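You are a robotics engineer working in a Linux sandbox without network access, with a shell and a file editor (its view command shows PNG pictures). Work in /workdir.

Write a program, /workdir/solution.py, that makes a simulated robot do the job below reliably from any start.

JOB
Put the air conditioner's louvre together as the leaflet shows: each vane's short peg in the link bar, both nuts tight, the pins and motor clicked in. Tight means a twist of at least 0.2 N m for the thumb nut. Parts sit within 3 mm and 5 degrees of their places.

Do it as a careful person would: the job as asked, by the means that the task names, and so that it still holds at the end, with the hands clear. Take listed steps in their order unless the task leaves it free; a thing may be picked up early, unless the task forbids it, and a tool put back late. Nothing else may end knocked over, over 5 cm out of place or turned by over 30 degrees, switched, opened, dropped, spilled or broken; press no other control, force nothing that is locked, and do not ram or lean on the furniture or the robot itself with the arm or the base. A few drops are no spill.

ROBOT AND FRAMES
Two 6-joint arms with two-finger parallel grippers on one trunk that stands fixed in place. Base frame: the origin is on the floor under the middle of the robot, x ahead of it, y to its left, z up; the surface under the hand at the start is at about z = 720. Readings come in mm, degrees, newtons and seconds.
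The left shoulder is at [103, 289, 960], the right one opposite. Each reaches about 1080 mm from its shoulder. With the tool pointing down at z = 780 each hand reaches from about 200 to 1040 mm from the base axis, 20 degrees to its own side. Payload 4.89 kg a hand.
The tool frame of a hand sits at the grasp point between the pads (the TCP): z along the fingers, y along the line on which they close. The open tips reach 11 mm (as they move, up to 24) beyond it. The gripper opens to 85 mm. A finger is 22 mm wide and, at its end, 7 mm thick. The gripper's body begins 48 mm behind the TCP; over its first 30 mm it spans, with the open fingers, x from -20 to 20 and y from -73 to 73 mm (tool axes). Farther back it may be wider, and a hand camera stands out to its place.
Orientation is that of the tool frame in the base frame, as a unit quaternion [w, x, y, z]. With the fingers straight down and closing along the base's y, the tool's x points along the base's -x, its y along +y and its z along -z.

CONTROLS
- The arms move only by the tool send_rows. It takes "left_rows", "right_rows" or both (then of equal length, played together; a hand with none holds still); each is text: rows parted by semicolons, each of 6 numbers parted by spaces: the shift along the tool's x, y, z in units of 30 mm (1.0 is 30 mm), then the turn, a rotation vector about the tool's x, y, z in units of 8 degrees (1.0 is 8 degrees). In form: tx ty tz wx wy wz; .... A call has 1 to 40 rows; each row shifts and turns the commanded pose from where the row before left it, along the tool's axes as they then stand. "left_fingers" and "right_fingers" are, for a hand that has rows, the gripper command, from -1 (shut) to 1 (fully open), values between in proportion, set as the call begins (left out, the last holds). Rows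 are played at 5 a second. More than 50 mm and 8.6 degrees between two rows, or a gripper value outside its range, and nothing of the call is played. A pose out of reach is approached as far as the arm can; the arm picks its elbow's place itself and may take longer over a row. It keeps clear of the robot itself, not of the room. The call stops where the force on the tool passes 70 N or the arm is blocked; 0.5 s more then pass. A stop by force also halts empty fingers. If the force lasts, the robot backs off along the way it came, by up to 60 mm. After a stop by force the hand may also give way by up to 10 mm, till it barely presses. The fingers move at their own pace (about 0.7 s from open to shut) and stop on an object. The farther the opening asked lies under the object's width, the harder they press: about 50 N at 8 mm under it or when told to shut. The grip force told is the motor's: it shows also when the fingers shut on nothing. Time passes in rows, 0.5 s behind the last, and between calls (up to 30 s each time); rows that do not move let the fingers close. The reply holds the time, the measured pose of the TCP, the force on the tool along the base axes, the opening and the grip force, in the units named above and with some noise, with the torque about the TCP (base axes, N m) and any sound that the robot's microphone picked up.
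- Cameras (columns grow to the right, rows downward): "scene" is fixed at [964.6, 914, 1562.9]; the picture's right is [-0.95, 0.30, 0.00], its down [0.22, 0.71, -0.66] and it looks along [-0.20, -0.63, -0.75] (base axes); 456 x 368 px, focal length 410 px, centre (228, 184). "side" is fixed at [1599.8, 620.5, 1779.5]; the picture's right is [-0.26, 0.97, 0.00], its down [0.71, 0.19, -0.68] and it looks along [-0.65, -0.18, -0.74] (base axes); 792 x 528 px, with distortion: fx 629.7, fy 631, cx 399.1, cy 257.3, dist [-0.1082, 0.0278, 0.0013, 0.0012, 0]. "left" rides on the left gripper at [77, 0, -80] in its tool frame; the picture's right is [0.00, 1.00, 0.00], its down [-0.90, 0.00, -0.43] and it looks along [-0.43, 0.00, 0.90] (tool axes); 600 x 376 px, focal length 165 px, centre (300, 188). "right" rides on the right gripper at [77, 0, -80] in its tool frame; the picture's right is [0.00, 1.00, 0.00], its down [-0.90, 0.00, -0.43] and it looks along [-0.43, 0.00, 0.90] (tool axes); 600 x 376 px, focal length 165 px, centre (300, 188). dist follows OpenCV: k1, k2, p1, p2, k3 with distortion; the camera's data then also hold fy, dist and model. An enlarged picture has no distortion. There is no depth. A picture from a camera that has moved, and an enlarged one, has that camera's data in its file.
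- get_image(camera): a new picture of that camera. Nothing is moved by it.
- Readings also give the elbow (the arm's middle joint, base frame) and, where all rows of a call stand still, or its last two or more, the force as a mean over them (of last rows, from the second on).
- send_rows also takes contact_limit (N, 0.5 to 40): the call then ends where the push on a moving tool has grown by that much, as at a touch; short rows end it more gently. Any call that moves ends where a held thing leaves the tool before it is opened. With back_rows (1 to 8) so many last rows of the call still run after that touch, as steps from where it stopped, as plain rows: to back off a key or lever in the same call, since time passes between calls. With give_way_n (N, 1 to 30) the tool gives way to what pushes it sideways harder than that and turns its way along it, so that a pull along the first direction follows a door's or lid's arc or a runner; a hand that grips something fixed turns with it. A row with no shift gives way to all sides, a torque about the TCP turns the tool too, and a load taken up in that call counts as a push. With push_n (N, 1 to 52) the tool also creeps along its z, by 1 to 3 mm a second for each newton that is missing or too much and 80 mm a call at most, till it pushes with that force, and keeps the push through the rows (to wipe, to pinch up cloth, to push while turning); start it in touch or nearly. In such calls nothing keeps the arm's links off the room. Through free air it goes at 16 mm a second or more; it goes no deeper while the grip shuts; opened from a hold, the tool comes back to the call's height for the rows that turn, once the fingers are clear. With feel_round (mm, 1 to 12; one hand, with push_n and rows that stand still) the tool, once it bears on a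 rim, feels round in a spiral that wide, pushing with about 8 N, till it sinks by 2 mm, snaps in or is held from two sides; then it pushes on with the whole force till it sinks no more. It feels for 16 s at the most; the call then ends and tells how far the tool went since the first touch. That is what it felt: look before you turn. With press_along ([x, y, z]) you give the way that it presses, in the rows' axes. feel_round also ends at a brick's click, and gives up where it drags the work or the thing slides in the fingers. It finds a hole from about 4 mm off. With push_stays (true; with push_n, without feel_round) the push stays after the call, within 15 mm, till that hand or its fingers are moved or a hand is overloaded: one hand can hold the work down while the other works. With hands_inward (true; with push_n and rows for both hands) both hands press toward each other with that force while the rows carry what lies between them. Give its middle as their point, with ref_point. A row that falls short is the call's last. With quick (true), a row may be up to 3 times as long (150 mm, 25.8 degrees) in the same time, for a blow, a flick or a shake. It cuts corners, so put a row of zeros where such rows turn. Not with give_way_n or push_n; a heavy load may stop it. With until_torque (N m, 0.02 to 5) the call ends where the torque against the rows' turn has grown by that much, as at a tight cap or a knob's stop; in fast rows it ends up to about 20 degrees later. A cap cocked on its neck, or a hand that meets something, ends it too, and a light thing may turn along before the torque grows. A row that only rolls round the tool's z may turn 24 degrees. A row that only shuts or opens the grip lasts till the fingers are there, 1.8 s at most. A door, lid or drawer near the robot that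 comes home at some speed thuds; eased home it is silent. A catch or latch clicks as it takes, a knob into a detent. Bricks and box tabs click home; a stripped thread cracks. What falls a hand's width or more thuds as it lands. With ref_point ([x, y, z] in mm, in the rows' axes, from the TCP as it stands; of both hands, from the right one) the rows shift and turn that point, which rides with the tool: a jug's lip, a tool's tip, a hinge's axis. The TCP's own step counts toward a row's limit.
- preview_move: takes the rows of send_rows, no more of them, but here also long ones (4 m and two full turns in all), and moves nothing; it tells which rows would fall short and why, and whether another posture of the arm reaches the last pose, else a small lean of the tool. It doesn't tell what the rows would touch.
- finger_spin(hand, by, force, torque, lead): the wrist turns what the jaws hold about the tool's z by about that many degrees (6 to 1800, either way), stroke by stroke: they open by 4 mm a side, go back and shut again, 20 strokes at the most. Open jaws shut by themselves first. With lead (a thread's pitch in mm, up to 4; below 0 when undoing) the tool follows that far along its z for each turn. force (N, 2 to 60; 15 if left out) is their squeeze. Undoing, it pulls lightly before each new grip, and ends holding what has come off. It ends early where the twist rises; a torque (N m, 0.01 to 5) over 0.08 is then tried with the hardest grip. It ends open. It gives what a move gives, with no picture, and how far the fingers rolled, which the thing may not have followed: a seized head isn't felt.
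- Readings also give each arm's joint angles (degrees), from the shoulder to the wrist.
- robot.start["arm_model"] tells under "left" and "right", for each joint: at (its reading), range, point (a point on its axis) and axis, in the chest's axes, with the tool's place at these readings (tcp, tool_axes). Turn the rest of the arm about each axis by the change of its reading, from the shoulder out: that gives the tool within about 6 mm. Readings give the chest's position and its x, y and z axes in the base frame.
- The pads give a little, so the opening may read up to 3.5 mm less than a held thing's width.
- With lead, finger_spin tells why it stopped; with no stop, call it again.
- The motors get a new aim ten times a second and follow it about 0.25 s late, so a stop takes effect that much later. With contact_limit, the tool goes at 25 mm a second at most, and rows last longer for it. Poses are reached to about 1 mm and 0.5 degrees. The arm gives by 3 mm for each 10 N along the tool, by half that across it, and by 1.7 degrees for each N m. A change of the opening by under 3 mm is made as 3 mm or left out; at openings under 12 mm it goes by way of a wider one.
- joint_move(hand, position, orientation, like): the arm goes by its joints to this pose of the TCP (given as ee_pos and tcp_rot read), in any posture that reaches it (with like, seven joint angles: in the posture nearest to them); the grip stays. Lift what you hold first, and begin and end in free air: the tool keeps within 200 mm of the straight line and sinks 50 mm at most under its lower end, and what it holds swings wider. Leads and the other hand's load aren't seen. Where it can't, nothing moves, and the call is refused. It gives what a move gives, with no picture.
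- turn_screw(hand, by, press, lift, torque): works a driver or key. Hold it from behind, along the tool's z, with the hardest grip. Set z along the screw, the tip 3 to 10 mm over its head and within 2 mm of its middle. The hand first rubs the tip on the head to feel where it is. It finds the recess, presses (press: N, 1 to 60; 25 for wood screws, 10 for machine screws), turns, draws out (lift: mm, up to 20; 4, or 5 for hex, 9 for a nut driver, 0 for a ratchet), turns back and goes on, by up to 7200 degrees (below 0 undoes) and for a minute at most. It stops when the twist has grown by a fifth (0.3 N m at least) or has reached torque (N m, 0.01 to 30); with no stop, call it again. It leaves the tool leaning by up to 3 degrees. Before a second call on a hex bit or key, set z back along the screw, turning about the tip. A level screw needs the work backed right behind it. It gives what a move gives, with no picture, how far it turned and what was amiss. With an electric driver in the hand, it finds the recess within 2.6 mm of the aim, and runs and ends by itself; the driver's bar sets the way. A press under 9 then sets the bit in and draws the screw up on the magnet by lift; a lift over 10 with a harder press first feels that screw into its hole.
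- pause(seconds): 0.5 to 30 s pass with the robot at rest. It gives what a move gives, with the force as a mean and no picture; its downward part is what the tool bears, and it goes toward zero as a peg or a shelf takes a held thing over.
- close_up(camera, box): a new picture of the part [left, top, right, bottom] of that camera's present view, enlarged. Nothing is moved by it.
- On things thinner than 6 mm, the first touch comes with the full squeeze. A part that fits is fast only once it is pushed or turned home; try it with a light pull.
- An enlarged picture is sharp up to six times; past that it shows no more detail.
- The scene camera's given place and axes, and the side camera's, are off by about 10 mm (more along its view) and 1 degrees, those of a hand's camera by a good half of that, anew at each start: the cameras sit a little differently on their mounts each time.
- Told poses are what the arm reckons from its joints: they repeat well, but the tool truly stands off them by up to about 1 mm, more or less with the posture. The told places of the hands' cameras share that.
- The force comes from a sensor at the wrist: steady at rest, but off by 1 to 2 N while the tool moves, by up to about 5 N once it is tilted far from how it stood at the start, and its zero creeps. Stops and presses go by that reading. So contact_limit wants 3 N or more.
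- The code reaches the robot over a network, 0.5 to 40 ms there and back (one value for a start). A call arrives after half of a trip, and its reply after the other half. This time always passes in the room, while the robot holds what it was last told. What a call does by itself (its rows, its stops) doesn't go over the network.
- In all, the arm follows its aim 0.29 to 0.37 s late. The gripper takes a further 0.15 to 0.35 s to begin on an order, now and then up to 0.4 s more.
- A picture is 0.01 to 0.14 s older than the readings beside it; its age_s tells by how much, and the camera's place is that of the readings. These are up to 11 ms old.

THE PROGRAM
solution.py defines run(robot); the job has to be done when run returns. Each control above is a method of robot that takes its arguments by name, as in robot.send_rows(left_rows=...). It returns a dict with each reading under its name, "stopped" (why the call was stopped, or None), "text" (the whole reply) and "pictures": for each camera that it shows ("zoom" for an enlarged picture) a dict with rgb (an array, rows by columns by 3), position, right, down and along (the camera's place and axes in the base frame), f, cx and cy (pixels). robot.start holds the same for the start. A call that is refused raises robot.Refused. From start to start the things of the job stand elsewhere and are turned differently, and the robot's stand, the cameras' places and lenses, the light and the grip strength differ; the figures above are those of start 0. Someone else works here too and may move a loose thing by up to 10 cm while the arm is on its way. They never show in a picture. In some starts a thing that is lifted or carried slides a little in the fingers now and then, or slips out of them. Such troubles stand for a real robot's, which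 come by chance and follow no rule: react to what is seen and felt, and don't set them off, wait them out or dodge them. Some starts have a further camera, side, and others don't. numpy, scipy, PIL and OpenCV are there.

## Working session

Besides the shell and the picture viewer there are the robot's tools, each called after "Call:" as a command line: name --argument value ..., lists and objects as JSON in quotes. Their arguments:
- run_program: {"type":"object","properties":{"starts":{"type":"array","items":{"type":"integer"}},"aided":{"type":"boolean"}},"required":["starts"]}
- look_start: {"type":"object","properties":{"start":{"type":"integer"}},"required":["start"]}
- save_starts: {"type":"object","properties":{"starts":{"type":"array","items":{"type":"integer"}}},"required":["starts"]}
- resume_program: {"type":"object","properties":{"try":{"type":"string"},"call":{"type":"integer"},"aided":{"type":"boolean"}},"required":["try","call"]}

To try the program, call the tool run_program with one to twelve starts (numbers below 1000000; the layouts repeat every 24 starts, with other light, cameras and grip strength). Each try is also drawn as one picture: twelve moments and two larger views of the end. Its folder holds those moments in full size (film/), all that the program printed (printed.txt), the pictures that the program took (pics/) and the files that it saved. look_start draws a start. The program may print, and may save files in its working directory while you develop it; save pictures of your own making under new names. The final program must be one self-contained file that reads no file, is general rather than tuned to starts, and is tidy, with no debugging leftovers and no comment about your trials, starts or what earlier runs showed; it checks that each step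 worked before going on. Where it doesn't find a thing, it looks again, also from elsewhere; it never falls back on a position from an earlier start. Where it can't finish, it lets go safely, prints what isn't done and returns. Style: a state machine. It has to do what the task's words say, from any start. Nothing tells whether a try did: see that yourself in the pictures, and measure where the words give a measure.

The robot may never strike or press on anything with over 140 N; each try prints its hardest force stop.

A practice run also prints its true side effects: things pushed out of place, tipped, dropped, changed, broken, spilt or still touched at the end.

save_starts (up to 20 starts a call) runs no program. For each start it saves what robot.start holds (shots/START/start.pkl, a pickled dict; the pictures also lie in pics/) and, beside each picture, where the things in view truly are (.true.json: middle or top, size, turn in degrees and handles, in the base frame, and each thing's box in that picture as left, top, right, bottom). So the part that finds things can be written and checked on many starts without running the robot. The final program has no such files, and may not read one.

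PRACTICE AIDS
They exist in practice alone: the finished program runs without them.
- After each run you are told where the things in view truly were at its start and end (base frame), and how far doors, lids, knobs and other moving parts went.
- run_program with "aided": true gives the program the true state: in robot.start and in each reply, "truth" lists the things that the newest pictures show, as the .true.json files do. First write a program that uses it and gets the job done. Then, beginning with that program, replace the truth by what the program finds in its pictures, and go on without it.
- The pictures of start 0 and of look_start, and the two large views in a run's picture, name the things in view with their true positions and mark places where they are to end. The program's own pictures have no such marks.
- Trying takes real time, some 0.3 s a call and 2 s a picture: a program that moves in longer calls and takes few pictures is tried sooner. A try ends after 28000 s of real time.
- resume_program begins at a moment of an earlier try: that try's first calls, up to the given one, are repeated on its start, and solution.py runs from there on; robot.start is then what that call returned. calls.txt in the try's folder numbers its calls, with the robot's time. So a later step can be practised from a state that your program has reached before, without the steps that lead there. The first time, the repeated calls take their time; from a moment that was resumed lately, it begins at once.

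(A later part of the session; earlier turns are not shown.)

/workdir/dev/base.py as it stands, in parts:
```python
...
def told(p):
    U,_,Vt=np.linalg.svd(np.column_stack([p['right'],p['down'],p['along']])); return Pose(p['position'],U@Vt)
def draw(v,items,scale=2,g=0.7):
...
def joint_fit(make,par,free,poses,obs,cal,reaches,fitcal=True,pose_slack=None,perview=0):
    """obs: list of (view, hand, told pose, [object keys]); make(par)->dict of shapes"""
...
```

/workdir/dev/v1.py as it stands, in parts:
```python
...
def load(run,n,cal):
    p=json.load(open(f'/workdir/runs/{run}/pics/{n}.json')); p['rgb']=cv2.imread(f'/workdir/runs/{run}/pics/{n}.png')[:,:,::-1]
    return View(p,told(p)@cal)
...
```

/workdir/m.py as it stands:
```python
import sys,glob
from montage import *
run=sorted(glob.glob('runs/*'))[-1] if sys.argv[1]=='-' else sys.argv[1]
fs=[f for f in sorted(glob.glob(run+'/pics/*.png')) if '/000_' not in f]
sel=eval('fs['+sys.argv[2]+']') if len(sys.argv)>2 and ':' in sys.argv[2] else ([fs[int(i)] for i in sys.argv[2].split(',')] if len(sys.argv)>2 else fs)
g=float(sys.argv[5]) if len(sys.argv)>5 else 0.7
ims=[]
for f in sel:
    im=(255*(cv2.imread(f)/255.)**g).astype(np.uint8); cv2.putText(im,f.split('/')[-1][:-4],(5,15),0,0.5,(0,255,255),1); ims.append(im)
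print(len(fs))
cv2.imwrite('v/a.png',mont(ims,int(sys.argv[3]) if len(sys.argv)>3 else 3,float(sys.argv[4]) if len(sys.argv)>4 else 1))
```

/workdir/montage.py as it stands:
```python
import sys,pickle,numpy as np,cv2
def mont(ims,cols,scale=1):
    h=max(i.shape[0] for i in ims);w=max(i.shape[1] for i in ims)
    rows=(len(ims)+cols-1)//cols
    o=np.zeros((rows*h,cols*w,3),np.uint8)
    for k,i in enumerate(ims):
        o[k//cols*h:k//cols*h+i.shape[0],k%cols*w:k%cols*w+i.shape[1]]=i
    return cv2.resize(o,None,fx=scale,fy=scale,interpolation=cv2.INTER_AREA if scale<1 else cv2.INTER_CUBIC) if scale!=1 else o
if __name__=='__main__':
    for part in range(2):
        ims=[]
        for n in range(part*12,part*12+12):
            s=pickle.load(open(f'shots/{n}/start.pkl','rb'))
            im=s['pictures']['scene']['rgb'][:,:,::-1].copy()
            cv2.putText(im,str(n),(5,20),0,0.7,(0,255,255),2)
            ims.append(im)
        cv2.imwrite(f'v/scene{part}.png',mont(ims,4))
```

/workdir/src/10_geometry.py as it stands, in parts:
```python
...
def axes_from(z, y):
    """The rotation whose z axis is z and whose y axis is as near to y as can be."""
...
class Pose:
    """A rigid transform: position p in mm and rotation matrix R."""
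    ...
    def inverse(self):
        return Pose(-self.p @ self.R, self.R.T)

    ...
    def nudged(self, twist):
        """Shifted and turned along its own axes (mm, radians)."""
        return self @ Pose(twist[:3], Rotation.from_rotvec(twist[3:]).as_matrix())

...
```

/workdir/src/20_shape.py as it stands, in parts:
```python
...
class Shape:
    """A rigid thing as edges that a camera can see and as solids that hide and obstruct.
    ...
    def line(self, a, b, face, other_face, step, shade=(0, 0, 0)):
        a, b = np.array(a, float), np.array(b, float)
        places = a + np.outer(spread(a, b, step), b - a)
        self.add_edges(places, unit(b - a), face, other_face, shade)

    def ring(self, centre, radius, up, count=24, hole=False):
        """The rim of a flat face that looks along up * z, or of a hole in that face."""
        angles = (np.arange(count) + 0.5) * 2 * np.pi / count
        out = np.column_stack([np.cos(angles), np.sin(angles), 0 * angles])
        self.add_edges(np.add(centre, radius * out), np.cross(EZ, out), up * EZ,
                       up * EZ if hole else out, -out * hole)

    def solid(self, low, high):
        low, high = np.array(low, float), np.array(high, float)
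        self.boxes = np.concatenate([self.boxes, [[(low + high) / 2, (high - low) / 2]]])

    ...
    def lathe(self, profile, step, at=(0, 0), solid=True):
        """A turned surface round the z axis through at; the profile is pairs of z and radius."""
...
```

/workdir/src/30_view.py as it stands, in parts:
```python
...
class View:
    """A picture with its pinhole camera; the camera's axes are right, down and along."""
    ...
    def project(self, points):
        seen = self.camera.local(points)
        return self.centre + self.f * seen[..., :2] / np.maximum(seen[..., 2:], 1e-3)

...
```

Call:
run_program --starts '[0]'

```text
start 0: the program ran to its end; ended at 46 s after 29 calls; force stops 0; side effects: louvre vane6 is still touched; picture: runs/008_start0/film.png
truly, at the start (base frame, mm): louvre frame middle [768.0, 241.0, 805.0], turned 145.0 degrees; link bar middle [523.0, -21.0, 748.0], turned -45.0 degrees; louvre vane middle [838.0, 436.0, 735.0], turned -64.0 degrees; louvre vane middle [942.0, 417.0, 739.0], turned 13.0 degrees; louvre vane middle [1056.0, 485.0, 733.0], turned -134.0 degrees; louvre vane middle [915.0, 366.0, 730.0], turned -64.0 degrees; louvre vane middle [838.0, 437.0, 731.0], turned 116.0 degrees; louvre vane middle [899.0, 297.0, 736.0], turned 58.0 degrees; louvre vane middle [910.0, 548.0, 734.0], turned -138.0 degrees; top rail middle [569.0, 25.0, 741.0], turned -45.0 degrees; thumb nut middle [414.0, -102.0, 734.0], turned 153.0 degrees; thumb nut middle [599.0, 92.0, 733.0], turned 147.0 degrees; pivot pin middle [432.0, 90.0, 731.0], turned -28.0 degrees; pivot pin middle [473.0, -89.0, 731.0], turned -58.0 degrees; pivot pin middle [533.0, 129.0, 727.0], turned 68.0 degrees; pivot pin middle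 [457.0, -58.0, 731.0], turned 26.0 degrees
truly, at the end (base frame, mm): louvre frame middle [768.0, 241.0, 805.0], turned 145.0 degrees; link bar middle [523.0, -21.0, 748.0], turned -45.0 degrees; louvre vane middle [838.0, 436.0, 735.0], turned -64.0 degrees; louvre vane middle [942.0, 417.0, 739.0], turned 13.0 degrees; louvre vane middle [1056.0, 485.0, 733.0], turned -134.0 degrees; louvre vane middle [915.0, 366.0, 730.0], turned -64.0 degrees; louvre vane middle [838.0, 437.0, 731.0], turned 116.0 degrees; louvre vane middle [899.0, 297.0, 736.0], turned 58.0 degrees; louvre vane middle [521.0, 8.0, 888.0], turned -106.0 degrees; top rail middle [569.0, 25.0, 741.0], turned -45.0 degrees; thumb nut middle [414.0, -102.0, 734.0], turned 153.0 degrees; thumb nut middle [599.0, 92.0, 733.0], turned 147.0 degrees; pivot pin middle [432.0, 90.0, 731.0], turned -28.0 degrees; pivot pin middle [473.0, -89.0, 731.0], turned -58.0 degrees; pivot pin middle [533.0, 129.0, 727.0], turned 68.0 degrees; pivot pin middle [457.0, -58.0, 731.0], turned 26.0 degrees
[[-0.86  0.51  0.  ]
 [ 0.51  0.86  0.  ]
 [ 0.    0.   -1.  ]] [array([-17.47,  65.1 ,  46.91, 112.01,  90.  , -48.27])]
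  dev left [910. 547. 900.] [ 0.1  0.4 -0.5] [-0.    0.    0.06] None [-0.2, 0.8, 0.3]
None [909.9, 546.9, 750.2] 6.7
38.4 23.9 [-0.1, 0.2, 0.3] 8.8
 85.2
right_gripper_force: 0.0
right_joint angles: [29.1, 22.6, 0.0, 78.9, 101.6, 90.0, 29.1]
right_elbow: [199.0, -334.1, 1352.1]
left joints allow a turn about the tool's z of: [120.0, -220.0]
chest position: [0.1, -0.1, 960.1]
chest axes: [[1.0, 0.0, -0.0001], [0.0, 1.0, 0.0], [0.0001, 0.0, 1.0]]
  dev left [520.  20. 900.] [-0.5  0.2  0.4] [-0.08 -0.   -0.  ] None [-0.4, -1.8, 1.6]
[ 520.   -123.53  832.83] [[ 0.    1.    0.  ]
 [ 0.17 -0.    0.99]
 [ 0.99  0.   -0.17]] [array([ -9.64,  34.16, 125.78, 114.99,  13.52,  44.24])]
  dev right [ 520.02 -123.53  832.77] [ 0.38  0.03 -0.27] [-0.06 -0.31 -0.27] None [-0.8, 3.4, 3.8]
  dev left [520.  20. 900.] [ 0.6 -0.1  0. ] [ 0.21  0.07 -0.03] None [-0.2, -1.8, 1.8]
clock: 45.9
left_ee_pos: [520.6, 19.9, 900.0]
left_tcp_rot: [0.269, 0.654, 0.654, -0.27]
left_ft_force: [-0.2, -1.8, 1.8]
left_wrist_torque: [0.36, -0.04, 0.05]
left_grip_width: 38.4
left_gripper_force: 23.7
left_joint angles: [11.4, 20.9, 0.0, 119.9, 151.8, 46.3, -74.2]
left_elbow: [207.9, 383.0, 1357.0]
right_ee_pos: [520.3, -123.6, 832.6]
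right_tcp_rot: [-0.455, 0.54, 0.54, 0.458]
right_ft_force: [-0.7, 3.7, 3.4]
right_wrist_torque: [-0.63, -0.07, 0.02]
right_grip_width: 85.2
right_gripper_force: 0.0
right_joint angles: [-9.7, 34.2, 0.0, 126.1, 116.4, 13.4, 45.0]
right_elbow: [297.0, -452.9, 1311.1]
left joints allow a turn about the tool's z of: [100.0, -250.0]
chest position: [0.1, -0.1, 960.1]
chest axes: [[1.0, 0.0, 0.0], [0.0, 1.0, 0.0], [0.0, 0.0, 1.0]]
```

```bash
cd /workdir; head -30 runs/008*/printed.txt | cut -c1-200; python3 m.py - : 3
```

```text
[[-0.86  0.51  0.  ]
 [ 0.51  0.86  0.  ]
 [ 0.    0.   -1.  ]] [array([-17.47,  65.1 ,  46.91, 112.01,  90.  , -48.27])]
  dev left [910. 547. 900.] [ 0.1  0.4 -0.5] [-0.    0.    0.06] None [-0.2, 0.8, 0.3]
None [909.9, 546.9, 750.2] 6.7
38.4 23.9 [-0.1, 0.2, 0.3] 8.8
 85.2
right_gripper_force: 0.0
right_joint angles: [29.1, 22.6, 0.0, 78.9, 101.6, 90.0, 29.1]
right_elbow: [199.0, -334.1, 1352.1]
left joints allow a turn about the tool's z of: [120.0, -220.0]
chest position: [0.1, -0.1, 960.1]
chest axes: [[1.0, 0.0, -0.0001], [0.0, 1.0, 0.0], [0.0001, 0.0, 1.0]]
  dev left [520.  20. 900.] [-0.5  0.2  0.4] [-0.08 -0.   -0.  ] None [-0.4, -1.8, 1.6]
[ 520.   -123.53  832.83] [[ 0.    1.    0.  ]
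 [ 0.17 -0.    0.99]
 [ 0.99  0.   -0.17]] [array([ -9.64,  34.16, 125.78, 114.99,  13.52,  44.24])]
  dev right [ 520.02 -123.53  832.77] [ 0.38  0.03 -0.27] [-0.06 -0.31 -0.27] None [-0.8, 3.4, 3.8]
  dev left [520.  20. 900.] [ 0.6 -0.1  0. ] [ 0.21  0.07 -0.03] None [-0.2, -1.8, 1.8]
clock: 45.9
left_ee_pos: [520.6, 19.9, 900.0]
left_tcp_rot: [0.269, 0.654, 0.654, -0.27]
left_ft_force: [-0.2, -1.8, 1.8]
left_wrist_torque: [0.36, -0.04, 0.05]
left_grip_width: 38.4
left_gripper_force: 23.7
left_joint angles: [11.4, 20.9, 0.0, 119.9, 151.8, 46.3, -74.2]
left_elbow: [207.9, 383.0, 1357.0]
right_ee_pos: [520.3, -123.6, 832.6]
right_tcp_rot: [-0.455, 0.54, 0.54, 0.458]
10
```

View /workdir/v/a.png

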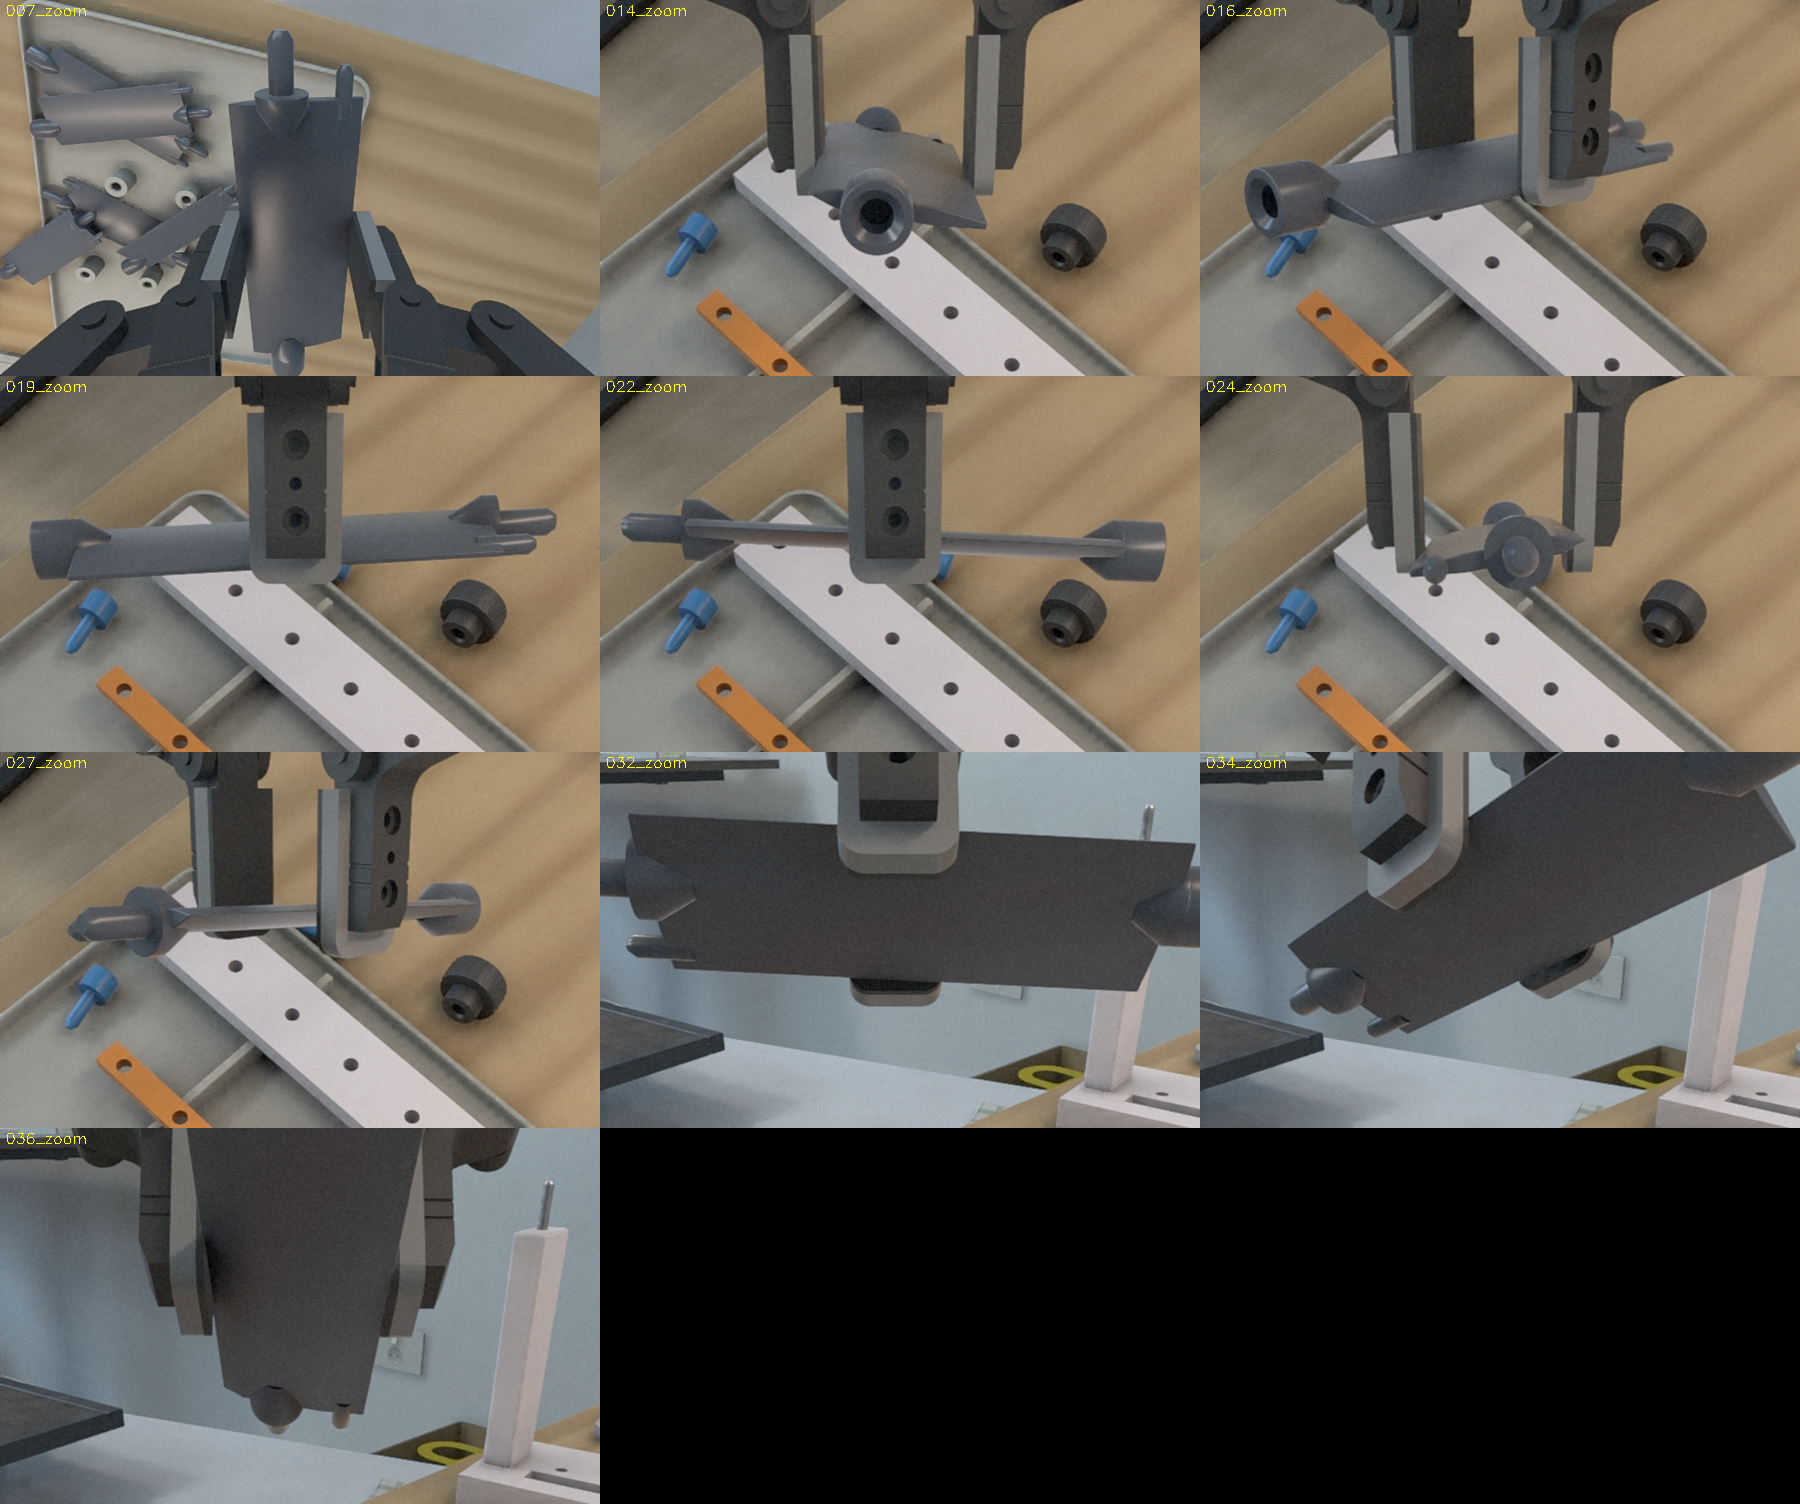

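```bash
cd /workdir; cat > dev/v2.py <<'E'
exec(open('/workdir/dev/base.py').read())
D=pickle.load(open('/workdir/runs/008_start0/vane0.pkl','rb'))
CAM=Pose([76.7,0,-79.7],Rotation.from_rotvec([-19.95,-19.95,88.38],degrees=True).as_matrix())
cal=dict(left=Pose().nudged(np.r_[-0.27,4.78,2.54,np.radians([0.25,0.41,-0.18])]),right=Pose().nudged(np.r_[-0.69,0.41,6.46,np.radians([-0.25,0.67,0.33])]))
def make(p):
    s=Shape()
    s.lathe([(-p['pl'],p['pt']),(-p['pl']+p['pc'],p['pr']),(0,p['pr'])],1.53)
    s.lathe([(0,p['hr']),(p['h1'],p['hr']),(p['h2'],p['hc'])],1.53)
    s.ring([0,0,0],p['hr'],-1)
    s.ring([0,0,-p['pl']],p['pt'],-1,8)
    s.lathe([(p['t2'],p['tc']),(p['t1'],p['tr']),(p['top'],p['tr'])],1.53)
    s.ring([0,0,p['top']],p['tr'],1); s.ring([0,0,p['top']],p['bore'],1,12,hole=False) if 0 else None
    at=(p['sx'],p['sy'])
    s.lathe([(-p['sl'],p['st']),(-p['sl']+p['sc'],p['sr']),(p['b0'],p['sr'])],1.53,at)
    s.ring([*at,-p['sl']],p['st'],-1,8)
    A=np.array([p['ax'],p['ay'],0]);B=np.array([p['bx'],p['by'],0])
    for P,g in((A,1),(B,-1)):
        s.line(P+EZ*p['b0'],P+EZ*p['b1'],EX,-EX,4.03)
        for z in(p['b0'],p['b1']):
            s.line(P+EZ*z,P+EZ*z+[-1.0*np.sign(P[0])*0,-g*(2 if g>0 and z<50 else 8),0],EX,-EX,1.53)
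    s.solid([-1,-14,3],[1,20,108])
    return dict(v=s)
par=dict(pl=14,pt=1.7,pc=2.3,pr=3,hr=7,h1=2,h2=11,hc=2,t2=104,tc=2,t1=113,tr=7,top=124,bore=3,sx=0,sy=18,sl=9,st=1.2,sc=1.5,sr=2,b0=1,b1=113,ax=0,ay=22,bx=0,by=-16.5)
obs=[]
for d in D:
    t=Pose(*d['pose']['left']).inverse()@told(d['pic']); obs.append((View(d['pic'],t@cal[d['h']]),d['h'],t,['v']))
# hand-picked start
from scipy.optimize import least_squares
pts=[(0,[0,0,-14],(281,32)),(0,[0,18,-9],(345,67)),(1,[0,0,124],(277,216)),(3,[0,0,124],(32,174)),(3,[0,0,-14],(556,144)),(3,[0,18,-9],(535,168)),(5,[0,18,-9],(235,196)),(5,[0,0,-14],(321,180))]
P0=Pose([55,-3,16],axes_from(-EX,EY))
r=least_squares(lambda x:np.concatenate([obs[i][0].project(P0.nudged(x)(X))-uv for i,X,uv in pts]),np.zeros(6)); print(r.fun)
poses=dict(v=P0.nudged(r.x))
par=joint_fit(make,par,['ax','bx','ay','by','b0','b1','top','pl','sl'],poses,obs,cal,[3,3,2,2,2,1.5,1.5,1,1,1],fitcal=False,perview=4)
par=joint_fit(make,par,[k for k in par if k not in('bore','sx')],poses,obs,cal,[2,1.5,1,1,1,1,.7,.7,.7,.5,.5,.5,.5],fitcal=False,perview=4)
S=make(par)
cv2.imwrite('/workdir/v/a.png',mont([draw(obs[i][0],[(S['v'],poses['v'])],1.5) for i in (0,1,3,4,5,7)],2))
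E
python3 dev/v2.py | grep -v '^right\|^left'
```

```text
[ -3.12   5.7   -0.83 -11.25  -2.72  -0.19  -3.64   0.35 -10.09  -0.17   7.74  -1.38  -3.49   1.1   -2.2   -0.13]
support 0.7798459360826733 mad 0.17741421820715694
{'ax': '-0.03+-0.11', 'bx': '-0.37+-0.11', 'ay': '23.98+-0.07', 'by': '-14.62+-0.07', 'b0': '1.94+-0.14', 'b1': '111.35+-0.14', 'top': '122.38+-0.13', 'pl': '15.92+-0.10', 'sl': '6.56+-0.12'}
v [53.34 -4.35 12.56] [-75.23 -78.44  74.68]
support 0.9330677604490012 mad 0.07206363472577332
{'pl': '15.96+-0.11', 'pt': '1.99+-0.09', 'pc': '2.29+-0.30', 'pr': '3.39+-0.04', 'hr': '7.41+-0.04', 'h1': '4.14+-0.26', 'h2': '11.66+-0.87', 'hc': '3.20+-0.50', 't2': '103.19+-0.85', 'tc': '3.57+-0.55', 't1': '109.32+-0.25', 'tr': '7.45+-0.04', 'top': '121.89+-0.14', 'sy': '18.02+-0.08', 'sl': '7.00+-0.11', 'st': '1.06+-0.09', 'sc': '2.11+-0.29', 'sr': '2.44+-0.06', 'b0': '1.82+-0.16', 'b1': '111.00+-0.15', 'ax': '0.45+-0.10', 'ay': '24.12+-0.07', 'bx': '-0.11+-0.12', 'by': '-14.60+-0.07'}
v [53.14 -4.59 12.6 ] [-74.49 -79.32  73.9 ]
```

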